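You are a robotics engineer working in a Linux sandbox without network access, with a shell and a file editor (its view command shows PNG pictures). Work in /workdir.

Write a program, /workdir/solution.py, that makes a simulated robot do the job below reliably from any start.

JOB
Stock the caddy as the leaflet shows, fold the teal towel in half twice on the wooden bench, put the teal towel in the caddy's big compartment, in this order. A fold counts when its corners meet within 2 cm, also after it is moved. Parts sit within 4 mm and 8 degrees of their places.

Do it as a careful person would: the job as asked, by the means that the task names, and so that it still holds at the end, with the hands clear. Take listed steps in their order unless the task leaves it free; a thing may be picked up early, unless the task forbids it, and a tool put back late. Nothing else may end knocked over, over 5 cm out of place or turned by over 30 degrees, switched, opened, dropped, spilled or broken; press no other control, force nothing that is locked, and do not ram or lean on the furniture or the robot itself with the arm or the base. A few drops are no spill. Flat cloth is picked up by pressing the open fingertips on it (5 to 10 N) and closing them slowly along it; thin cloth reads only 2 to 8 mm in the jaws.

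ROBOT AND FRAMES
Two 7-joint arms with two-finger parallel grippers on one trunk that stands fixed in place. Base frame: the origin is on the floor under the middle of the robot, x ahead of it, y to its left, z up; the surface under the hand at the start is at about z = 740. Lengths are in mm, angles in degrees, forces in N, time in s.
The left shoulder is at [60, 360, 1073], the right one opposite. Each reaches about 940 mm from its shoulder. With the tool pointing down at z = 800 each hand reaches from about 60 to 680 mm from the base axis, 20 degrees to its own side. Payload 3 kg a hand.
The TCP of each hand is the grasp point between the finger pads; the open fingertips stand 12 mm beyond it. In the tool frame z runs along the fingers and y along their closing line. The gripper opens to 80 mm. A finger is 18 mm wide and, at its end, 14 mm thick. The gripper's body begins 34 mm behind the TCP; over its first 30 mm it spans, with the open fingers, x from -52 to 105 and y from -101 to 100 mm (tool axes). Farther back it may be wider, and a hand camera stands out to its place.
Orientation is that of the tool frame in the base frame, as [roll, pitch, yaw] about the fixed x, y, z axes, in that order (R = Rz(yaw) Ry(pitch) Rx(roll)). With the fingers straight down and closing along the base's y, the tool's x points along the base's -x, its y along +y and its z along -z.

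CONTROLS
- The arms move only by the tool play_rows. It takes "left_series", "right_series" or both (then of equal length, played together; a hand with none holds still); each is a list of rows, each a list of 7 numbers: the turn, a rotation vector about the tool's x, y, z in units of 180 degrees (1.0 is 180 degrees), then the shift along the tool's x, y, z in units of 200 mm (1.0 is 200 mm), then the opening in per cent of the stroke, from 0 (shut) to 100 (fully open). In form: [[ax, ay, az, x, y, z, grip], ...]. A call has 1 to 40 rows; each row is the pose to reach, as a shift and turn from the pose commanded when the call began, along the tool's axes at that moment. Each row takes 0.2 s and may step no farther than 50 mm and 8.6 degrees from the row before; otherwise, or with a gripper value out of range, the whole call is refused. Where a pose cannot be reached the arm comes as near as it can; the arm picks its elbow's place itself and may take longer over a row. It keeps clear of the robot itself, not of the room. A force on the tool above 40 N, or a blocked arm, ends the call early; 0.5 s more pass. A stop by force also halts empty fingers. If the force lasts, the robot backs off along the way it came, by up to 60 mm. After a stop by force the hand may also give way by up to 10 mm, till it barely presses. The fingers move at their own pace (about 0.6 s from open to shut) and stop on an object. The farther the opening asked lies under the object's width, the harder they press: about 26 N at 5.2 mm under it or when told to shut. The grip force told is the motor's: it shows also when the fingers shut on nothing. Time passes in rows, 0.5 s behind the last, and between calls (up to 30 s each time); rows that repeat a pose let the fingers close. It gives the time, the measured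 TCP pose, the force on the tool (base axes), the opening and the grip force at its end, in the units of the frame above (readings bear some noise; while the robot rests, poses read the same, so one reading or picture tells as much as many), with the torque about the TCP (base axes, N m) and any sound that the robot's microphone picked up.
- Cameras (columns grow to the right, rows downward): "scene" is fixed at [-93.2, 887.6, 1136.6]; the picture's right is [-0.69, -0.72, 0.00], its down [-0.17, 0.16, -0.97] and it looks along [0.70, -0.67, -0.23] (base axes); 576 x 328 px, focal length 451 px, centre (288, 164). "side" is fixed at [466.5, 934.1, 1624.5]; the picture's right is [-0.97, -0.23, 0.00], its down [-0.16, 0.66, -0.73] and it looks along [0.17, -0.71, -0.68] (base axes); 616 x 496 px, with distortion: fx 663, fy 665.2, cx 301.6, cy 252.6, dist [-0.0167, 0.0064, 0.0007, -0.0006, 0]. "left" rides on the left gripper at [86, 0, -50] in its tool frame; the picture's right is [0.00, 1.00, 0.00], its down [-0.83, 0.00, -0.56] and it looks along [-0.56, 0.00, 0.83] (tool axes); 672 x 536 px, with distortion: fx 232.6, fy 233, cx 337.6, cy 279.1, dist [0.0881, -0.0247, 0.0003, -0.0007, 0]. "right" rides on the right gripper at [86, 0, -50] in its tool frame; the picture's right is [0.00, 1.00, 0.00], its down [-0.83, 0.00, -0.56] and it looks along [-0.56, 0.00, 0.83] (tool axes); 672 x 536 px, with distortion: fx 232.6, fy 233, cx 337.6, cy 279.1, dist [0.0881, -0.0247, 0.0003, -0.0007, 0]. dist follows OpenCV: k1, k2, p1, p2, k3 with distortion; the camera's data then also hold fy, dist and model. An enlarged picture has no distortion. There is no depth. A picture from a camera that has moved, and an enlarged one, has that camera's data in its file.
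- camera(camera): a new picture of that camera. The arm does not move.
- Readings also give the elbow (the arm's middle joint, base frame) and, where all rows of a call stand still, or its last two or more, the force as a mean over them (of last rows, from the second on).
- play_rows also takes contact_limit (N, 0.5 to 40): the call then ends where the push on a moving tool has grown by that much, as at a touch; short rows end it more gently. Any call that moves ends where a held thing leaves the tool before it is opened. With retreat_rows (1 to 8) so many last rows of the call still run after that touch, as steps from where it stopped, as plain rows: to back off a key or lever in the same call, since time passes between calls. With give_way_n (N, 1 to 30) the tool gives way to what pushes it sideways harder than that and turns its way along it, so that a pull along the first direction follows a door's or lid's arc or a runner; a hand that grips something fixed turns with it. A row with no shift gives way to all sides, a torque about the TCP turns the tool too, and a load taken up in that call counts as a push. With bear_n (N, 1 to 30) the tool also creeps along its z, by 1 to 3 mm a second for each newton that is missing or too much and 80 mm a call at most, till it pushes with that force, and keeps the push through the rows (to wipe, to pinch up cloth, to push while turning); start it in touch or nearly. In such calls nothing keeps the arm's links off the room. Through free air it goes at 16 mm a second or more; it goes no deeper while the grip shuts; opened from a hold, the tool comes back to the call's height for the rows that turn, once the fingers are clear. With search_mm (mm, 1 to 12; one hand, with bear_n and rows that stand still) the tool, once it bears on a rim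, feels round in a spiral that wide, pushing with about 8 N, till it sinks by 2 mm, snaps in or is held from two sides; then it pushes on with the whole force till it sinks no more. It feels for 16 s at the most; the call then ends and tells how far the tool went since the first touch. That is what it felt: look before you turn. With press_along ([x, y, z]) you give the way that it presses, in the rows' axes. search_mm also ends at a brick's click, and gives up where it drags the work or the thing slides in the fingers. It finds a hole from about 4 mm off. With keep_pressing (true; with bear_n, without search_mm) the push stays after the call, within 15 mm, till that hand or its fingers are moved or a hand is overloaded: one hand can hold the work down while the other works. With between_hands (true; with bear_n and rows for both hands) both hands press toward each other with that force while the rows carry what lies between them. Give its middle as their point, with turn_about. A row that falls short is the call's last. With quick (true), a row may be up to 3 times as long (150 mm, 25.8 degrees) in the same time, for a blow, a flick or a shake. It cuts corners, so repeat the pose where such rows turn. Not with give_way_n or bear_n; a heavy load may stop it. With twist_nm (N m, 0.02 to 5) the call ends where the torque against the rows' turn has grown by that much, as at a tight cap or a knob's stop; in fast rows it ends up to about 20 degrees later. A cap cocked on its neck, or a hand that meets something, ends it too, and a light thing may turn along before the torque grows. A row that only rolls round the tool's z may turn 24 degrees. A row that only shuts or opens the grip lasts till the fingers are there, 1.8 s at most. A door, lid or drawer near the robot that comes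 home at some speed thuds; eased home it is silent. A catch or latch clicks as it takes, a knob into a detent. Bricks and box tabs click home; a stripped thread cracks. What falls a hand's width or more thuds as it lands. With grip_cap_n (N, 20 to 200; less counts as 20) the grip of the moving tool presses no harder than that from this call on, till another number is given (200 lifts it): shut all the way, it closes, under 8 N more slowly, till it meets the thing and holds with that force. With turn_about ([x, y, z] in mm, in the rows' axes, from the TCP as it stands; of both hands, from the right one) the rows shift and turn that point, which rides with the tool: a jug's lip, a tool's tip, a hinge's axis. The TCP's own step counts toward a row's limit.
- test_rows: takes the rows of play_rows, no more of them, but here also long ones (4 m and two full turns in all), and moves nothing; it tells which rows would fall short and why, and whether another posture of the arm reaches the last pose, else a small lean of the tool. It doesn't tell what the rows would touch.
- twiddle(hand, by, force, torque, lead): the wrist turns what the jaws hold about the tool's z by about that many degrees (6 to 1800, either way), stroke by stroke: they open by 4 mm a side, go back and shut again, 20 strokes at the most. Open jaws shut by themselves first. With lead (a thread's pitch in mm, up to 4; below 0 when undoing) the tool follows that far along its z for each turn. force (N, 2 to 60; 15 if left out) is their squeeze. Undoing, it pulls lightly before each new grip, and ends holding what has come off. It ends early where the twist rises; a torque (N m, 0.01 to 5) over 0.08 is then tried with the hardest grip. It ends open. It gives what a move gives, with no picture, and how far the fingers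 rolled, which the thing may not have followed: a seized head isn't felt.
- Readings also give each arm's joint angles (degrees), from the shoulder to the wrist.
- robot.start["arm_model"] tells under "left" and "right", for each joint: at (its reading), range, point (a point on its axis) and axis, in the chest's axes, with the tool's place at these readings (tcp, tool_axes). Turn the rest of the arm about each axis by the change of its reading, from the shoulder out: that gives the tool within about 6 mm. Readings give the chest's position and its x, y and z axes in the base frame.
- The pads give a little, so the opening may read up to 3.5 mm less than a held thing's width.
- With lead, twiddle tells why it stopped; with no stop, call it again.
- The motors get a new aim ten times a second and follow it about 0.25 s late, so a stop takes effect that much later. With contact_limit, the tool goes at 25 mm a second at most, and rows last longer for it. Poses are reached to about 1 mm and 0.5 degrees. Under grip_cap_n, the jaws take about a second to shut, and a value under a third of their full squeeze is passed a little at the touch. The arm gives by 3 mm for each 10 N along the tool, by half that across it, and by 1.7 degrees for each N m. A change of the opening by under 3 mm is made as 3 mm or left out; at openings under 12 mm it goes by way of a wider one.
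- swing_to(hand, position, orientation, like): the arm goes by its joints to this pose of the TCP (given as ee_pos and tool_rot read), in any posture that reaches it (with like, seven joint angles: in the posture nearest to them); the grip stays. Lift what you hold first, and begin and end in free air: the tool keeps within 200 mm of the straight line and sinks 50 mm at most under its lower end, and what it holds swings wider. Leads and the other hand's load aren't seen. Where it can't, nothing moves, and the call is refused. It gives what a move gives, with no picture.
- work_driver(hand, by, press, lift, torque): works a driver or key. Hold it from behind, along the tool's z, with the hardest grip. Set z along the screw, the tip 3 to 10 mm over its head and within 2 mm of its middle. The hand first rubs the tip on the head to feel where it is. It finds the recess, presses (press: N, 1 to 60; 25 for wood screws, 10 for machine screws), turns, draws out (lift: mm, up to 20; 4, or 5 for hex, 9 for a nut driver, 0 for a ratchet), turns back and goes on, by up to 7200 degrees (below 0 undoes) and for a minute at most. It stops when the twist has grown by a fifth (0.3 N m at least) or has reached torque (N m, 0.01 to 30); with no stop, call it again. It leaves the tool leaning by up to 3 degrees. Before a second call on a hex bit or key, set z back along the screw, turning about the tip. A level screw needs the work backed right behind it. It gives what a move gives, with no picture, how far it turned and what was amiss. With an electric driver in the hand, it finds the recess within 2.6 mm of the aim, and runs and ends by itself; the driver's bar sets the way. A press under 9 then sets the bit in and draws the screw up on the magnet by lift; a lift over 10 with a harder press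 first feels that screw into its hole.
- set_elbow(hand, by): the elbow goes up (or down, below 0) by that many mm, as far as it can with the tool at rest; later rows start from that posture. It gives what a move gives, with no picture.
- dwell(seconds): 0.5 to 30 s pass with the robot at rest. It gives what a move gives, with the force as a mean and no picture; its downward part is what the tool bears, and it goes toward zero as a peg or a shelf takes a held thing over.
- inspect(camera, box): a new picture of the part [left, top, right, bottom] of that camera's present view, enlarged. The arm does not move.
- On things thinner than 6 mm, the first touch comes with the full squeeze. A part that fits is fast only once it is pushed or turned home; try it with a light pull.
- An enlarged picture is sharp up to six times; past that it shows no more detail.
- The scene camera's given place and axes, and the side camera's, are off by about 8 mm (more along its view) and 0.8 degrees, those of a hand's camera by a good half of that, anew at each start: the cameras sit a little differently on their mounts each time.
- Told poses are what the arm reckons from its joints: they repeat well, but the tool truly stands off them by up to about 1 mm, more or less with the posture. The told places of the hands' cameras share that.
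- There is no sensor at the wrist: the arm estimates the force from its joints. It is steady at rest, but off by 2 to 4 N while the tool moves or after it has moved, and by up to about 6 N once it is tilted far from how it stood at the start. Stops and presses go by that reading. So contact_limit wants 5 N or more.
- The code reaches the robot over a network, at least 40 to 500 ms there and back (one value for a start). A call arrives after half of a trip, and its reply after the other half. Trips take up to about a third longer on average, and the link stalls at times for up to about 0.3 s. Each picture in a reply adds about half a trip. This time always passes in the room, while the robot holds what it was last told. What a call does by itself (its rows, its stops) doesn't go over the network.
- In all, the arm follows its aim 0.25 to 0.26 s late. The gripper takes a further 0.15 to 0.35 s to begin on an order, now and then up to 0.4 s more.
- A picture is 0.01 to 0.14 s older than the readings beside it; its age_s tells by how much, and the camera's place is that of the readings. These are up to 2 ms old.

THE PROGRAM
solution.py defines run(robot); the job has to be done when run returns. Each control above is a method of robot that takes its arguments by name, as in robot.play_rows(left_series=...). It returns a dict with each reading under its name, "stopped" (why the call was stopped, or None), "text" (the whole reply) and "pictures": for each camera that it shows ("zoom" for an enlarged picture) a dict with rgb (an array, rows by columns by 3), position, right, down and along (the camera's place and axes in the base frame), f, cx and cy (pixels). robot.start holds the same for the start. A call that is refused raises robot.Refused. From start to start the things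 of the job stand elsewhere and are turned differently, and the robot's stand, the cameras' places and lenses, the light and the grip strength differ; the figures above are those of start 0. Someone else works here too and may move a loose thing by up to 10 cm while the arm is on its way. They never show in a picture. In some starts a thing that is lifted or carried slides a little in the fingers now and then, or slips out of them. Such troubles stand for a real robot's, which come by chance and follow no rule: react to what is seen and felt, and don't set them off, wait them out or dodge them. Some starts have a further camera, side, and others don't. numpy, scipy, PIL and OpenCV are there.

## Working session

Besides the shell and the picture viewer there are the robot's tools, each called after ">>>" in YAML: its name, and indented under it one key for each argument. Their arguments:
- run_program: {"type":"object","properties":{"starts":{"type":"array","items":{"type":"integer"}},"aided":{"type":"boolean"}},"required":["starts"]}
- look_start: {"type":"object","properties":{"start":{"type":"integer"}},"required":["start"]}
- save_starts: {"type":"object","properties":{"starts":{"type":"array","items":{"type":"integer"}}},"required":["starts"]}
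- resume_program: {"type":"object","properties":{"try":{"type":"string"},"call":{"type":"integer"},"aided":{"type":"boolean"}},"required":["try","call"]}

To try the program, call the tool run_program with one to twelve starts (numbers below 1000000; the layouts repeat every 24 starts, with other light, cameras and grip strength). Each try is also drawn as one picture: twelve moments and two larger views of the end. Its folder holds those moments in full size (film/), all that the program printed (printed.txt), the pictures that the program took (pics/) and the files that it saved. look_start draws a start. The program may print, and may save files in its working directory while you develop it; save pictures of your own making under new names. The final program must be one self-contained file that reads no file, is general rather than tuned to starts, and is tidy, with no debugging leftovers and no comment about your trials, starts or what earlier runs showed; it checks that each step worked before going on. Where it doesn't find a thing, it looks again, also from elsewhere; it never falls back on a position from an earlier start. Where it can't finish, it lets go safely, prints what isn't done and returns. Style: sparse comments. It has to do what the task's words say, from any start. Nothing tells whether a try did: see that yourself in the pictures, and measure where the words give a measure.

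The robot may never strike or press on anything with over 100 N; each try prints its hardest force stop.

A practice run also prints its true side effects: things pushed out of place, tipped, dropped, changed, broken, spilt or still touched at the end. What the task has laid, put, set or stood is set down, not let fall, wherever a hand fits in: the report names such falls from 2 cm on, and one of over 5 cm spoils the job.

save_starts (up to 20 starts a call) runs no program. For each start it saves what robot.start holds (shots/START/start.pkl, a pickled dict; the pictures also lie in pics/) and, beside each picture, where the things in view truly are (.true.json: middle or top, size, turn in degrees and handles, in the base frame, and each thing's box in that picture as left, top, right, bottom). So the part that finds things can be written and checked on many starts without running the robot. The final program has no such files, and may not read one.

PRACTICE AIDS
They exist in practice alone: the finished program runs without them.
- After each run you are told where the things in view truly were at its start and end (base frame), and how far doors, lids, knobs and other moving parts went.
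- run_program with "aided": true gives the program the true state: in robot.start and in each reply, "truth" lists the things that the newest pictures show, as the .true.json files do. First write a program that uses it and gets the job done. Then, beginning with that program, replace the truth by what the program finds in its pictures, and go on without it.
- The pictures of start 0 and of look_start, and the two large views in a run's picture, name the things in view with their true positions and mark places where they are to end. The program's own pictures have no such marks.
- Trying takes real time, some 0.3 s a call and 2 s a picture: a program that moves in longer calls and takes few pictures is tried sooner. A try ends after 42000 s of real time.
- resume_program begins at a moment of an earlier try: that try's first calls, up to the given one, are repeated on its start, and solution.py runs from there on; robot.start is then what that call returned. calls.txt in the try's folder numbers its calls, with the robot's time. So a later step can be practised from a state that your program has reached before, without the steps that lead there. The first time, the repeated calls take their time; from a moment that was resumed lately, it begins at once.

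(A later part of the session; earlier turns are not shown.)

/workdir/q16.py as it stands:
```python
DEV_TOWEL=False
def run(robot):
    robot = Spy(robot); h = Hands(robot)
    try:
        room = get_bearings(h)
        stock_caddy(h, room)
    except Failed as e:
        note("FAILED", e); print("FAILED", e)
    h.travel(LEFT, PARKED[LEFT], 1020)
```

>>> run_program:
  starts: [5,3,1,10,19,6]
  aided: true

```text
start 5: the program ran to its end; ended at 434 s after 220 calls; force stops 0; side effects: none; picture: runs/044_start5/film.png
truly, at the start (base frame, mm): grey caddy middle [735.0, -21.0, 762.0], turned -162.0 degrees; green brush middle [652.0, 275.0, 758.0], turned -90.0 degrees; red brush middle [652.0, 235.0, 758.0], turned -90.0 degrees; yellow brush middle [652.0, 195.0, 758.0], turned -90.0 degrees; orange bottle middle [821.0, 390.0, 801.0], turned 63.0 degrees; blue bottle middle [858.0, 201.0, 805.0], turned -90.0 degrees; purple jar middle [784.0, 199.0, 768.0], turned -90.0 degrees; pink jar middle [784.0, 271.0, 768.0], turned -90.0 degrees; teal towel middle [709.0, -463.0, 763.0], its own corners [[725.0, -443.0, 741.0], [760.0, -536.0, 741.0], [735.0, -499.0, 793.0], [600.0, -396.0, 741.0]], 26% lying open; wooden bench top [930.0, 0.0, 740.0], turned -90.0 degrees; caddy's big compartment top [759.0, 16.0, 744.0], turned -162.0 degrees; white drying tray middle [730.0, 235.0, 749.0], turned -90.0 degrees
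truly, at the end (base frame, mm): grey caddy middle [703.0, -23.0, 762.0], turned -162.0 degrees; green brush middle [694.0, -138.0, 821.0], turned -163.0 degrees; red brush middle [779.0, -111.0, 821.0], turned -123.0 degrees; yellow brush middle [736.0, -125.0, 821.0], turned -152.0 degrees; orange bottle middle [634.0, -158.0, 805.0], turned 30.0 degrees; blue bottle middle [838.0, -90.0, 805.0], turned -100.0 degrees; purple jar middle [605.0, -76.0, 768.0], turned -50.0 degrees; pink jar middle [569.0, 15.0, 775.0], turned -84.0 degrees; teal towel middle [709.0, -463.0, 763.0], its own corners [[725.0, -443.0, 741.0], [760.0, -536.0, 741.0], [735.0, -499.0, 793.0], [600.0, -396.0, 741.0]], 26% lying open; wooden bench top [930.0, 0.0, 740.0], turned -90.0 degrees; caddy's big compartment top [727.0, 15.0, 744.0], turned -162.0 degrees

start 3: the program ran to its end; ended at 143 s after 71 calls; force stops 0; side effects: none; picture: runs/044_start3/film.png
truly, at the start (base frame, mm): grey caddy middle [744.0, 43.0, 762.0], turned 105.0 degrees; green brush middle [652.0, 375.0, 758.0], turned -90.0 degrees; red brush middle [652.0, 335.0, 758.0], turned -90.0 degrees; yellow brush middle [652.0, 295.0, 758.0], turned -90.0 degrees; orange bottle middle [860.0, 420.0, 801.0], turned -21.0 degrees; blue bottle middle [846.0, 293.0, 805.0], turned 167.0 degrees; purple jar middle [784.0, 299.0, 768.0], turned -90.0 degrees; pink jar middle [784.0, 371.0, 768.0], turned -90.0 degrees; teal towel middle [671.0, -364.0, 758.0], its own corners [[691.0, -338.0, 741.0], [737.0, -435.0, 741.0], [688.0, -403.0, 791.0], [577.0, -264.0, 741.0]], 29% lying open; wooden bench top [930.0, 100.0, 740.0], turned -90.0 degrees; caddy's big compartment top [780.0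, 16.0, 744.0], turned 105.0 degrees; white drying tray middle [730.0, 334.0, 749.0], turned -90.0 degrees
truly, at the end (base frame, mm): grey caddy middle [744.0, 43.0, 762.0], turned 105.0 degrees; green brush middle [652.0, 374.0, 758.0], turned -90.0 degrees; red brush middle [653.0, -28.0, 821.0], turned -133.0 degrees; yellow brush middle [663.0, -1.0, 821.0], turned -121.0 degrees; orange bottle middle [860.0, 420.0, 801.0], turned -21.0 degrees; blue bottle middle [846.0, 293.0, 805.0], turned 168.0 degrees; purple jar middle [784.0, 299.0, 768.0], turned -90.0 degrees; pink jar middle [784.0, 370.0, 768.0], turned -90.0 degrees; teal towel middle [671.0, -364.0, 758.0], its own corners [[691.0, -338.0, 741.0], [737.0, -435.0, 741.0], [688.0, -403.0, 791.0], [577.0, -264.0, 741.0]], 29% lying open; wooden bench top [930.0, 100.0, 740.0], turned -90.0 degrees; caddy's big compartment top [780.0, 16.0, 744.0], turned 105.0 degrees
FAILED no way to bring the yellow brush to its socket

start 1: the program ran to its end; ended at 544 s after 325 calls; force stops 0; side effects: none; picture: runs/044_start1/film.png
truly, at the start (base frame, mm): grey caddy middle [780.0, 45.0, 762.0], turned -123.0 degrees; green brush middle [702.0, 375.0, 758.0], turned -90.0 degrees; red brush middle [702.0, 335.0, 758.0], turned -90.0 degrees; yellow brush middle [702.0, 295.0, 758.0], turned -90.0 degrees; orange bottle middle [876.0, 518.0, 801.0], turned 46.0 degrees; blue bottle middle [908.0, 301.0, 805.0], turned -90.0 degrees; purple jar middle [834.0, 299.0, 768.0], turned -90.0 degrees; pink jar middle [834.0, 371.0, 768.0], turned -90.0 degrees; teal towel middle [733.0, -300.0, 762.0], its own corners [[749.0, -280.0, 741.0], [816.0, -365.0, 744.0],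 [764.0, -330.0, 788.0], [599.0, -251.0, 741.0]], 29% lying open; wooden bench top [980.0, 100.0, 740.0], turned -90.0 degrees; caddy's big compartment top [776.0, 89.0, 744.0], turned -123.0 degrees
truly, at the end (base frame, mm): grey caddy middle [762.0, 39.0, 762.0], turned -123.0 degrees; green brush middle [703.0, 405.0, 758.0], turned -95.0 degrees; red brush middle [877.0, 18.0, 821.0], turned -101.0 degrees; yellow brush middle [852.0, -19.0, 821.0], turned -106.0 degrees; orange bottle middle [876.0, 518.0, 801.0], turned 46.0 degrees; blue bottle middle [902.0, 309.0, 805.0], turned -96.0 degrees; purple jar middle [828.0, 313.0, 768.0], turned -95.0 degrees; pink jar middle [834.0, 386.0, 768.0], turned -95.0 degrees; teal towel middle [733.0, -300.0, 762.0], its own corners [[749.0, -280.0, 741.0], [816.0, -365.0, 744.0], [764.0, -330.0, 788.0], [599.0, -251.0, 741.0]], 29% lying open; wooden bench top [980.0, 100.0, 740.0], turned -90.0 degrees; caddy's big compartment top [757.0, 83.0, 744.0], turned -123.0 degrees
FAILED the green brush is not in its socket

start 10: the program ran to its end; ended at 276 s after 206 calls; force stops 0; side effects: none; picture: runs/044_start10/film.png
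truly, at the start (base frame, mm): grey caddy middle [720.0, 27.0, 762.0], turned -13.0 degrees; green brush middle [652.0, 325.0, 758.0], turned -90.0 degrees; red brush middle [652.0, 285.0, 758.0], turned -90.0 degrees; yellow brush middle [652.0, 245.0, 758.0], turned -90.0 degrees; orange bottle middle [878.0, 401.0, 801.0], turned -143.0 degrees; blue bottle middle [841.0, 241.0, 805.0], turned -167.0 degrees; purple jar middle [784.0, 249.0, 768.0], turned -90.0 degrees; pink jar middle [784.0, 321.0, 768.0], turned -90.0 degrees; teal towel middle [743.0, -430.0, 759.0], its own corners [[762.0, -428.0, 741.0], [805.0, -503.0, 741.0], [770.0, -460.0, 794.0], [636.0, -333.0, 741.0]], 30% lying open; wooden bench top [930.0, 50.0, 740.0], turned -90.0 degrees; caddy's big compartment top [679.0, 7.0, 744.0], turned -13.0 degrees
truly, at the end (base frame, mm): grey caddy middle [720.0, 28.0, 762.0], turned -13.0 degrees; green brush middle [787.0, 121.0, 821.0], turned -54.0 degrees; red brush middle [701.0, 142.0, 821.0], turned -145.0 degrees; yellow brush middle [745.0, 131.0, 821.0], turned -144.0 degrees; orange bottle middle [849.0, 106.0, 805.0], turned -179.0 degrees; blue bottle middle [639.0, 157.0, 805.0], turned -167.0 degrees; purple jar middle [829.0, 22.0, 768.0], turned -147.0 degrees; pink jar middle [809.0, -72.0, 768.0], turned 9.0 degrees; teal towel middle [743.0, -430.0, 759.0], its own corners [[762.0, -428.0, 741.0], [805.0, -503.0, 741.0], [770.0, -460.0, 794.0], [636.0, -333.0, 741.0]], 30% lying open; wooden bench top [930.0, 50.0, 740.0], turned -90.0 degrees; caddy's big compartment top [679.0, 8.0, 744.0], turned -13.0 degrees

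start 19: the program ran to its end; ended at 216 s after 106 calls; force stops 0; side effects: none; picture: runs/044_start19/film.png
truly, at the start (base frame, mm): grey caddy middle [731.0, 67.0, 762.0], turned -169.0 degrees; green brush middle [652.0, 375.0, 758.0], turned -90.0 degrees; red brush middle [652.0, 335.0, 758.0], turned -90.0 degrees; yellow brush middle [652.0, 295.0, 758.0], turned -90.0 degrees; orange bottle middle [858.0, 369.0, 805.0], turned -90.0 degrees; blue bottle middle [861.0, 312.0, 805.0], turned -123.0 degrees; purple jar middle [784.0, 299.0, 768.0], turned -90.0 degrees; pink jar middle [784.0, 371.0, 768.0], turned -90.0 degrees; teal towel middle [672.0, -261.0, 761.0], its own corners [[682.0, -240.0, 741.0], [732.0, -328.0, 741.0], [714.0, -281.0, 787.0], [559.0, -172.0, 741.0]], 28% lying open; wooden bench top [930.0, 100.0, 740.0], turned -90.0 degrees; caddy's big compartment top [760.0, 101.0, 744.0], turned -169.0 degrees
truly, at the end (base frame, mm): grey caddy middle [695.0, 65.0, 762.0], turned -169.0 degrees; green brush middle [678.0, -53.0, 805.0], turned -76.0 degrees; red brush middle [761.0, -31.0, 821.0], turned -128.0 degrees; yellow brush middle [716.0, -40.0, 821.0], turned -40.0 degrees; orange bottle middle [858.0, 369.0, 805.0], turned -90.0 degrees; blue bottle middle [861.0, 312.0, 805.0], turned -123.0 degrees; purple jar middle [784.0, 299.0, 768.0], turned -90.0 degrees; pink jar middle [784.0, 371.0, 768.0], turned -90.0 degrees; teal towel middle [672.0, -261.0, 761.0], its own corners [[682.0, -240.0, 741.0], [732.0, -328.0, 741.0], [714.0, -281.0, 787.0], [559.0, -172.0, 741.0]], 28% lying open; wooden bench top [930.0, 100.0, 740.0], turned -90.0 degrees; caddy's big compartment top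 [724.0, 100.0, 744.0], turned -169.0 degrees
FAILED not found: the green brush

start 6: the program ran to its end; ended at 630 s after 342 calls; force stops 0; side effects: none; picture: runs/044_start6/film.png
truly, at the start (base frame, mm): grey caddy middle [701.0, 140.0, 762.0], turned -90.0 degrees; green brush middle [652.0, 425.0, 758.0], turned -90.0 degrees; red brush middle [652.0, 385.0, 758.0], turned -90.0 degrees; yellow brush middle [652.0, 345.0, 758.0], turned -90.0 degrees; orange bottle middle [828.0, 550.0, 801.0], turned 118.0 degrees; blue bottle middle [858.0, 351.0, 805.0], turned -90.0 degrees; purple jar middle [784.0, 349.0, 768.0], turned -90.0 degrees; pink jar middle [784.0, 421.0, 768.0], turned -90.0 degrees; teal towel middle [737.0, -293.0, 761.0], its own corners [[758.0, -289.0, 741.0], [810.0, -362.0, 741.0], [766.0, -322.0, 794.0], [628.0, -208.0, 741.0]], 30% lying open; wooden bench top [930.0, 150.0, 740.0], turned -90.0 degrees; caddy's big compartment top [673.0, 176.0, 744.0], turned -90.0 degrees; white drying tray middle [730.0, 385.0, 749.0], turned -90.0 degrees
truly, at the end (base frame, mm): grey caddy middle [704.0, 140.0, 762.0], turned -90.0 degrees; green brush middle [812.0, 95.0, 821.0], turned -109.0 degrees; red brush middle [812.0, 184.0, 821.0], turned -102.0 degrees; yellow brush middle [811.0, 140.0, 821.0], turned -142.0 degrees; orange bottle middle [812.0, 32.0, 805.0], turned 134.0 degrees; blue bottle middle [811.0, 248.0, 805.0], turned -137.0 degrees; purple jar middle [725.0, 31.0, 768.0], turned 89.0 degrees; pink jar middle [632.0, 25.0, 775.0], turned -171.0 degrees; teal towel middle [737.0, -293.0, 761.0], its own corners [[758.0, -289.0, 741.0], [810.0, -362.0, 741.0], [766.0, -322.0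, 794.0], [628.0, -208.0, 741.0]], 30% lying open; wooden bench top [930.0, 150.0, 740.0], turned -90.0 degrees; caddy's big compartment top [676.0, 175.0, 744.0], turned -90.0 degrees
FAILED not found: the pink jar
```

```bash
cd /workdir; for s in 5 3 1 10 19 6; do echo == $s; grep -E "STOCKED|FAILED|MISSED|stopped|short|sunk|transfer|in place" runs/044_start$s/log.txt | cut -c1-105 | sed 's/stopped stopped in//; s/the force on the tool.*/FORCE/'; done
```

```text
== 5
 39  90.8 transfer left red 10.1 refused 0 grasp [-0.4,-28] place [-32.9,62] 12.0
 50 117.2 sunk 27.5 of 28.0 [0.8,3.7,0.8] 11.9
 54 122.5 in place? red [1.3,-1.7,-0.9] 37.7 5.8
 54 122.5 STOCKED red
 56 122.5 transfer left yellow 4.9 refused 0 grasp [-0.5,-28] place [-62,62] 6.0
 67 150.1 sunk 34.2 of 34.0 [0.7,3.3,1.6] 11.9
 71 155.2 in place? yellow [1.1,-3.7,-0.7] 28.1 5.8
 71 155.2 STOCKED yellow
 73 155.2 transfer left green 1.4 refused 0 grasp [-0.6,-28] place [-73.5,62] 6.0
 84 183.8 sunk 33.4 of 34.0 [1.6,3.1,1] 11.9
 88 189.1 in place? green [1,-3.1,-0.9] 35.5 6.0
 88 189.1 STOCKED green
 91 196.4 transfer right blue 8.0 refused 0 grasp [29.6,15] place [36.8,15] 0.0
 93 196.4 transfer left blue 14.3 refused 0 grasp [-11.9,15] place [-29.2,15] 0.0
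104 219.8 sunk 3.6 of 4 [0.1,1.6,1.6] 22.0
110 230.5 transfer right blue 8.0 refused 0 grasp [29.6,15] place [36.8,15] 0.0
121 255.2 sunk 40.0 of 40.0 [0.2,-0.4,-0.4] 22.3
125 260.1 in place? blue [-0.7,-0.4,1] 17.2 7.0
125 260.1 STOCKED blue
128 266.3 transfer left orange 14.2 refused 0 grasp [2.3,15] place [-32.4,15] 0.0
139 290.5  row 6 (left hand): FORCE
139 290.5 sunk 1.8 of 40.0 [0.2,3.5,1.4] 22.6
145 300.0 sunk 39.7 of 40.0 [-0.5,1.4,0] 22.6
149 305.0 in place? orange [-0.7,1.2,1.7] 20.9 7.0
149 305.0 STOCKED orange
151 305.0 transfer left purple 11.0 refused 0 grasp [-49.2,15] place [-10.8,15] 12.0
162 329.3  row 5 (left hand): FORCE
162 329.3 sunk -2.9 of 5.0 [-0.6,2.1,-1.3] 44.1
168 336.6  row 2 (left hand): FORCE
168 336.6 sunk -15.3 of 5.0 [2.6,4.2,1.1] 44.1
174 343.5  row 2 (left hand): FORCE
174 343.5 sunk -14.5 of 5.0 [0.3,1.3,1] 44.1
187 367.1 transfer left purple 11.0 refused 0 grasp [-48.9,15] place [-11.7,15] 12.0
198 392.4 sunk 4.5 of 5.0 [-1.7,0.6,2.1] 43.8
202 397.3 in place? purple [-1.1,-0.1,0] 21.0 9.7
202 397.3 STOCKED purple
204 397.3 transfer left pink 13.5 refused 0 grasp [-7.8,0] place [2.4,0] 0.0
215 423.1 sunk 17.6 of 17.0 [-0.6,1.5,0.8] 43.5
219 427.8 in place? pink [-3.8,4.7,-1.7] 18.5 7.8
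219 427.8 STOCKED pink
== 3
 26  52.3 transfer left red 10.1 refused 0 grasp [-0,-28] place [-33.4,62] 12.0
 37  78.4 sunk 27.2 of 28.0 [-3,0.8,2.7] 11.9
 41  82.9 in place? red [0.3,0.2,-0.3] 27.6 5.4
 41  82.9 STOCKED red
 43  82.9 transfer left yellow 6.9 refused 0 grasp [0,-28] place [-30.9,62] 12.0
 47  93.9  row 7 (left hand): FORCE
 53 103.8 short left [637,15,871] [638,14,888] [101,71,-70,118,164,39,-101]
 55 107.0 sunk 9.6 of 10.0 [-3.5,0.2,2.8] 11.7
 59 111.5 in place? yellow [6.5,-4.9,1.7] 17.9 2.7
 70 136.0 FAILED no way to bring the yellow brush to its socket
== 1
 39  81.8 transfer left red 10.1 refused 0 grasp [-0.2,-28] place [-22.5,62] 12.0
 49 102.0  row 4 (left hand): the arm was blocked (forearm on something outside); the c
 51 105.3  row 8 (left hand): FORCE
 51 105.3 sunk 13.7 of 25.0 [0.9,-1.3,-3.9] 11.8
 55 109.8 in place? red [5.7,-3.2,-0.8] 27.3 5.8
 55 109.8 STOCKED red
 57 109.8 transfer left yellow 5.7 refused 0 grasp [-0.7,-28] place [-25.3,62] 6.0
 68 132.7  row 6 (left hand): FORCE
 68 132.7 sunk -1.7 of 10.0 [1,-1.5,0.2] 11.5
 74 138.4  row 6 (left hand): FORCE
 74 138.4 sunk -1.0 of 10.0 [0,-1.6,0.7] 11.5
 80 144.1 sunk 4.6 of 10.0 [-0.3,-1.3,-0.9] 11.8
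 83 153.3  row 6 (left hand): FORCE
 93 165.9 transfer left yellow 5.8 refused 0 grasp [-0.4,-28] place [-25.5,62] 6.0
104 189.0 sunk 34.4 of 34.0 [2.4,-1.2,-0.3] 12.0
108 193.3 in place? yellow [5.2,-3.1,-0.4] 28.7 5.8
108 193.3 STOCKED yellow
110 193.3 transfer left green 1.0 refused 0 grasp [-0.5,-28] place [-37.2,62] 0.0
121 216.1  row 5 (left hand): FORCE
121 216.1 sunk 0.0 of 22.0 [-0.2,-0.5,2] 11.8
127 221.9  row 5 (left hand): FORCE
127 221.9 sunk -1.0 of 19.0 [-0.6,-3.2,-0.4] 11.8
133 227.7  row 5 (left hand): the arm was blocked (hand on something outside); the comm
133 227.7 sunk -9.7 of 13.0 [-0.5,-2.4,-1.5] 11.8
136 237.7  row 6 (left hand): FORCE
146 251.1 transfer left green 1.0 refused 0 grasp [-2,-28] place [-37.6,62] 0.0
157 273.0  row 6 (left hand): FORCE
157 273.0 sunk 0.4 of 22.0 [-1.1,-4.3,0.5] 12.0
163 278.8  row 6 (left hand): FORCE
163 278.8 sunk 0.6 of 22.0 [-0.4,-2,-0.3] 11.8
169 285.1  row 6 (left hand): FORCE
169 285.1 sunk 2.1 of 22.0 [2.1,-0.8,-0.7] 11.8
172 294.7  row 6 (left hand): FORCE
182 308.0 transfer left green 1.0 refused 0 grasp [-2.5,-28] place [-37.6,62] 0.0
193 329.8  row 5 (left hand): FORCE
193 329.8 sunk -0.6 of 19.0 [0.7,-1.2,0.8] 11.8
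199 335.7  row 6 (left hand): FORCE
199 335.7 sunk -1.1 of 19.0 [1,-1.6,-0.1] 11.8
205 341.6  row 6 (left hand): FORCE
205 341.6 sunk -0.2 of 19.0 [-1.3,-2,-1.6] 11.8
208 351.1  row 6 (left hand): FORCE
218 364.7 transfer left green 1.0 refused 0 grasp [-3.1,-28] place [-37.6,62] 0.0
229 386.8  row 6 (left hand): FORCE
229 386.8 sunk -0.5 of 19.0 [0.6,-2.2,-0.7] 12.0
235 392.6  row 5 (left hand): FORCE
235 392.6 sunk -1.3 of 19.0 [0.1,-1.3,1] 12.0
241 398.3  row 6 (left hand): FORCE
241 398.3 sunk -0.1 of 19.0 [-0.2,-0.6,0.9] 12.0
254 421.9 transfer left green 1.0 refused 0 grasp [-4.7,-28] place [-37.6,62] 0.0
265 443.5  row 6 (left hand): FORCE
265 443.5 sunk 0.1 of 22.0 [0.7,-1.7,0.6] 12.0
271 449.3  row 5 (left hand): FORCE
271 449.3 sunk -0.4 of 22.0 [-0.7,-2.7,0.3] 12.0
277 455.2  row 6 (left hand): FORCE
277 455.2 sunk 0.4 of 22.0 [0.6,-1.6,-1.2] 12.0
280 465.6  row 6 (left hand): FORCE
290 478.9 transfer left green 1.0 refused 0 grasp [-5.5,-28] place [-37.6,62] 0.0
301 501.2  row 6 (left hand): FORCE
301 501.2 sunk 0.4 of 22.0 [-0.1,-2.6,-0.9] 12.0
307 506.9  row 6 (left hand): FORCE
307 506.9 sunk -0.4 of 22.0 [0.6,0.1,-2.1] 12.0
313 512.9  row 6 (left hand): FORCE
313 512.9 sunk 0.8 of 22.0 [1,-2.3,-0.2] 12.0
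316 523.6  row 6 (left hand): FORCE
324 537.3 FAILED the green brush is not in its socket
== 10
 29  53.3 transfer left green 9.2 refused 0 grasp [-0.4,-28] place [35.8,62] 12.0
 33  67.5  row 7 (left hand): FORCE
 40  79.1 sunk 28.6 of 28.0 [2.4,-1.8,0.9] 11.5
 44  83.2 in place? green [4.1,3.1,-1.1] 28.0 4.9
 44  83.2 STOCKED green
 46  83.2 transfer left yellow 7.1 refused 0 grasp [-0.5,-28] place [-54.5,62] 12.0
 57 104.9 sunk 28.7 of 28.0 [2.5,-2.8,-2.1] 11.8
 61 109.1 in place? yellow [2.1,-3.2,-0.6] 22.6 5.8
 61 109.1 STOCKED yellow
 63 109.1 transfer left red 6.9 refused 0 grasp [-0.3,-28] place [-54.7,62] 12.0
 74 130.5 sunk 28.2 of 28.0 [1.1,-2.8,0] 11.8
 78 134.6 in place? red [3.2,-3.5,-0.5] 25.3 5.4
 78 134.6 STOCKED red
 80 134.6 transfer left orange 9.5 refused 0 grasp [2.9,15] place [-35.8,15] 12.0
 91 153.2 sunk 28.1 of 28.0 [0.2,-3.5,-1] 22.4
 95 157.0 in place? orange [-1.3,-0.4,1] 17.2 4.0
 95 157.0 STOCKED orange
 97 157.0 transfer left blue 14.3 refused 0 grasp [-17.7,15] place [-19.1,15] 0.0
108 173.1  row 6 (left hand): FORCE
108 173.1 sunk 3.3 of 40.0 [-0.7,-1.6,-1.5] 22.2
114 179.9 sunk 39.8 of 40.0 [-0.1,-2.7,-1.1] 22.2
118 183.7 in place? blue [-1.5,1.1,1.7] 18.3 4.0
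118 183.7 STOCKED blue
120 183.7 transfer left pink 10.6 refused 0 grasp [77.6,-42] place [-183,-42] 6.0
132 208.6 sunk 11.2 of 11.0 [2.6,-3.3,0.4] 43.2
136 212.3 in place? pink [1.3,-1.2,0.1] 25.6 10.0
136 212.3 STOCKED pink
137 212.3 test left hand would fall short: row 10, 11, 12, 13, 14 (row 10: joint 2, 7 at its end (1 is at
138 212.3 test left hand would fall short: row 10, 11, 12, 13, 14, 15 (row 10: joint 2, 7 at its end (1 i
139 212.3 test left hand would fall short: row 10, 11, 12, 13, 14, 15, 16 (row 10: joint 2, 7 at its end 
140 212.3 test left hand would fall short: row 10, 11, 12, 13, 14, 15 (row 10: joint 2, 7 at its end (1 i
141 212.3 test left hand would fall short: row 10, 11, 12, 13, 14, 15 (row 10: joint 2, 7 at its end (1 i
142 212.3 test left hand would fall short: row 10, 11, 12, 13, 14, 15, 16 (row 10: joint 2, 7 at its end 
144 212.3 test left hand would fall short: row 12, 13, 14, 15, 16, 17, 18 (row 12: joint 7 at its end (1 
145 212.3 test left hand would fall short: row 10, 11, 12, 13, 14 (row 10: joint 2, 7 at its end (1 is at
146 212.3 test left hand would fall short: row 10, 11, 12, 13, 14, 15 (row 10: joint 2, 7 at its end (1 i
147 212.3 test left hand would fall short: row 10, 11, 12, 13, 14, 15 (row 10: joint 2, 7 at its end (1 i
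149 212.3 test left hand would fall short: row 12, 13, 14, 15, 16, 17, 18 (row 12: joint 7 at its end (1 
151 212.3 test left hand would fall short: row 12, 13, 14, 15, 16, 17 (row 12: joint 7 at its end (1 is a
153 212.3 test left hand would fall short: row 12, 13, 14, 15, 16, 17 (row 12: joint 7 at its end (1 is a
155 212.3 test left hand would fall short: row 12, 13, 14, 15, 16, 17 (row 12: joint 7 at its end (1 is a
157 212.3 test left hand would fall short: row 12, 13, 14, 15, 16, 17, 18 (row 12: joint 7 at its end (1 
159 212.3 test left hand would fall short: row 12, 13, 14, 15, 16, 17 (row 12: joint 7 at its end (1 is a
161 212.3 test left hand would fall short: row 12, 13, 14, 15, 16, 17, 18 (row 12: joint 7 at its end (1 
163 212.3 transfer left purple -1.7 refused 17 grasp [-36,15] place [-50.7,15] 12.0
166 222.6 transfer right purple 7.0 refused 0 grasp [30.7,30] place [35.5,30] 12.0
168 222.6 transfer left purple 14.7 refused 0 grasp [-45,0] place [-34.3,0] 0.0
179 240.9 sunk 3.6 of 4 [0.1,-2.2,0] 43.5
184 244.4 transfer left purple 6.6 refused 0 grasp [-97.3,-42] place [-150,-42] 12.0
195 261.6 sunk 3.5 of 5.0 [0.2,-3.1,3.2] 42.9
201 266.7 sunk 5.4 of 5.0 [1.5,-1.7,0.1] 42.9
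205 270.4 in place? purple [0.5,1.3,0.3] 23.9 10.0
205 270.4 STOCKED purple
== 19
 36  78.6 transfer left red 9.7 refused 0 grasp [-0.2,-28] place [-38,62] 12.0
 47 102.2 sunk 27.8 of 28.0 [-4.2,0.8,-0.1] 12.0
 51 107.2 in place? red [1.9,-2.2,-0.7] 37.6 5.2
 51 107.2 STOCKED red
 53 107.2 transfer left yellow 7.0 refused 0 grasp [0,-28] place [49.9,62] 12.0
 64 131.7 sunk 27.4 of 28.0 [-2.9,1.9,-0.2] 11.9
 68 136.3 in place? yellow [-0.8,-1.6,-0.1] 26.5 5.3
 68 136.3 STOCKED yellow
 70 136.3 transfer left green 5.2 refused 0 grasp [-0.2,-28] place [56.3,62] 12.0
 74 147.4  row 7 (left hand): FORCE
 81 160.7 sunk 15.7 of 16.0 [-0.4,2.8,2.4] 11.7
 85 165.2 in place? green [4.3,-4.6,0.1] 13.6 0.8
105 209.1 FAILED not found: the green brush
== 6
 26  60.0 transfer left green 10.1 refused 0 grasp [-0.2,-28] place [-19.5,62] 12.0
 37  87.3 sunk -7.0 of 28.0 [-0.8,-3.2,0.8] 11.8
 43  94.9 sunk 8.3 of 28.0 [-1.5,-2.3,-0.5] 11.8
 49 101.9 sunk -9.1 of 28.0 [-2.2,-3.8,2.9] 11.8
 52 111.7  row 6 (left hand): FORCE
 62 127.1 transfer left green 10.1 refused 0 grasp [-0.7,-28] place [-19.5,62] 12.0
 66 141.1  row 7 (left hand): FORCE
 72 152.7 short left [802,98,870] [808,95,889] [17.4,53.7,2.9,95.8,0.7,-32.6,-2.6]
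 74 156.2  row 5 (left hand): FORCE
 74 156.2 sunk -5.2 of 28.0 [-0.8,-2.6,1.1] 11.6
 79 161.4 short left [800,99,874] [810,95,882] [17.6,54.8,2.7,94.9,0.8,-32.6,-2.7]
 81 164.6  row 5 (left hand): FORCE
 81 164.6 sunk -1.7 of 28.0 [-2.2,-3.7,2.4] 11.6
 86 169.6 short left [801,98,873] [806,96,887] [17.3,53.6,3,96.5,0.7,-32.6,-2.6]
 88 172.2 sunk -8.7 of 28.0 [0,-3.7,0.2] 11.6
 91 182.2  row 6 (left hand): FORCE
101 197.1 transfer left green 10.1 refused 0 grasp [-1.5,-28] place [-19.5,62] 12.0
112 222.9 sunk 4.9 of 28.0 [-1.5,-2,-0.3] 11.8
118 230.6 sunk 8.2 of 28.0 [-3.1,-2.4,1.7] 11.8
124 237.9 sunk -0.5 of 28.0 [-3.1,-4,1.3] 11.8
127 247.9  row 6 (left hand): FORCE
137 262.8 transfer left green 10.1 refused 0 grasp [-2.9,-28] place [-19.5,62] 12.0
148 288.9 sunk 4.1 of 28.0 [-0.9,-4.2,0.6] 11.8
154 296.6 sunk 8.2 of 28.0 [-0.7,-1.1,1.1] 11.8
160 303.8 sunk 0.9 of 28.0 [-1.8,-3.5,1.2] 11.8
163 313.8  row 6 (left hand): FORCE
173 328.8 transfer left green 10.1 refused 0 grasp [-3.3,-28] place [-19.5,62] 12.0
184 354.6 sunk 3.3 of 28.0 [0.2,-3.2,0.4] 11.8
190 362.9 sunk 17.5 of 28.0 [-1.7,-2.5,-0.2] 11.8
192 365.9 short left [784,105,862] [807,96,850] [17.7,58.2,2.6,93.2,1.1,-32.7,-2.7]
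194 367.6 in place? green [3.7,-1,-0.4] 33.6 4.2
194 367.6 STOCKED green
196 367.6 transfer left yellow 5.1 refused 0 grasp [-3.1,-28] place [-52.3,62] 12.0
207 394.3 sunk 27.9 of 28.0 [-0.6,-2.9,3.3] 11.8
211 399.6 in place? yellow [1.4,-2.3,-0.7] 25.8 5.8
211 399.6 STOCKED yellow
213 399.6 transfer left red 5.1 refused 0 grasp [-3.3,-28] place [-13.1,62] 6.0
223 424.6 short left [812,186,871] [812,185,886] [69,78,-67,94,164,30,-99]
225 428.2  row 6 (left hand): FORCE
225 428.2 sunk 2.3 of 34.0 [-0.6,-3.8,1.2] 11.8
231 436.6  row 5 (left hand): FORCE
231 436.6 sunk -0.9 of 34.0 [-1.1,-2.7,1.8] 11.8
237 445.4 sunk 29.7 of 31.0 [-0.7,-2.2,1.8] 11.8
241 450.8 in place? red [0.5,-1,0.6] 31.4 5.1
241 450.8 STOCKED red
243 450.8 transfer left orange 13.2 refused 0 grasp [13.9,30] place [30.4,30] 0.0
254 474.4  row 6 (left hand): FORCE
254 474.4 sunk 2.8 of 40.0 [0.2,-1.6,0.4] 22.0
260 482.2  row 7 (left hand): FORCE
260 482.2 sunk 2.0 of 40.0 [-1.1,-0.5,0.8] 22.0
266 491.1 sunk 40.6 of 40.0 [-0.9,-2.8,-1.2] 22.0
270 495.8 in place? orange [-0.2,-0.3,1.7] 17.8 5.0
270 495.8 STOCKED orange
272 495.8 transfer left blue 13.9 refused 0 grasp [-0.4,15] place [-44.4,15] 0.0
283 519.4 sunk 40.1 of 40.0 [0.3,-0.2,-1.3] 21.4
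287 524.0 in place? blue [-1.5,1.1,1.7] 18.3 4.0
287 524.0 STOCKED blue
289 524.0 transfer left purple 11.0 refused 0 grasp [71.7,-30] place [-116,-30] 6.0
300 552.9 sunk 11.0 of 11.0 [-0.5,0.4,2.5] 43.0
304 557.6 in place? purple [0.2,-0.6,-0.5] 23.4 10.0
304 557.6 STOCKED purple
306 557.6 transfer left pink 13.4 refused 0 grasp [5.4,0] place [-74.9,0] 0.0
317 583.5 sunk 17.0 of 17.0 [-0.5,1.4,0.8] 43.5
321 588.2 in place? pink [0.9,4.9,-0.6] 14.5 1.5
341 624.2 FAILED not found: the pink jar
```

```bash
cd /workdir && ls && wc -l src/*.py dev.py q16.py && cat build.sh
```

```text
__pycache__
base.py
build.sh
cal040.pkl
dev.py
geo.pkl
ik.py
last.sh
lib4.py
lq1.py
lq2.py
lq3.py
lq4.py
lq5.py
lq6.py
lq7.py
mk.sh
mont.py
off.py
p1.py
p2.py
p3.py
p4.py
p5.py
pics
q.py
q1.py
q10.py
q11.py
q12.py
q13.py
q14.py
q15.py
q16.py
q17.py
q2.py
q3.py
q4.py
q5.py
q6.py
q7.py
q8.py
q9.py
q_flat.py
runs
setway.py
shots
show.sh
sift_mount.py
sim
solution.py
src
start0
sv.py
t_a.py
t_b.py
t_be.py
t_c2.py
t_c3.py
t_c4.py
t_cad.py
t_cal.py
t_col.py
t_g.py
t_geo.py
t_h1.py
t_h2.py
t_h3.py
t_h4.py
t_hue.py
t_ik.py
t_ik2.py
t_ik3.py
t_lay.py
t_o2.py
t_out.py
t_p1.py
t_p2.py
t_parts.py
t_plan.py
t_plan2.py
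t_r.py
t_rim.py
tl.py
tl2.py
vw.py
  157 src/a_core.py
  182 src/b_hands.py
   82 src/c_outline.py
  353 src/d_find.py
   69 src/e_room.py
  352 src/f_stock.py
   39 dev.py
    9 q16.py
 1243 total
#!/bin/bash
# build.sh [probe.py] : src + dev + probe -> solution.py ; build.sh final : src only
if [ "$1" = final ]; then cat src/*.py > solution.py; else cat src/*.py dev.py $1 > solution.py; fi
python3 -m py_compile solution.py
```

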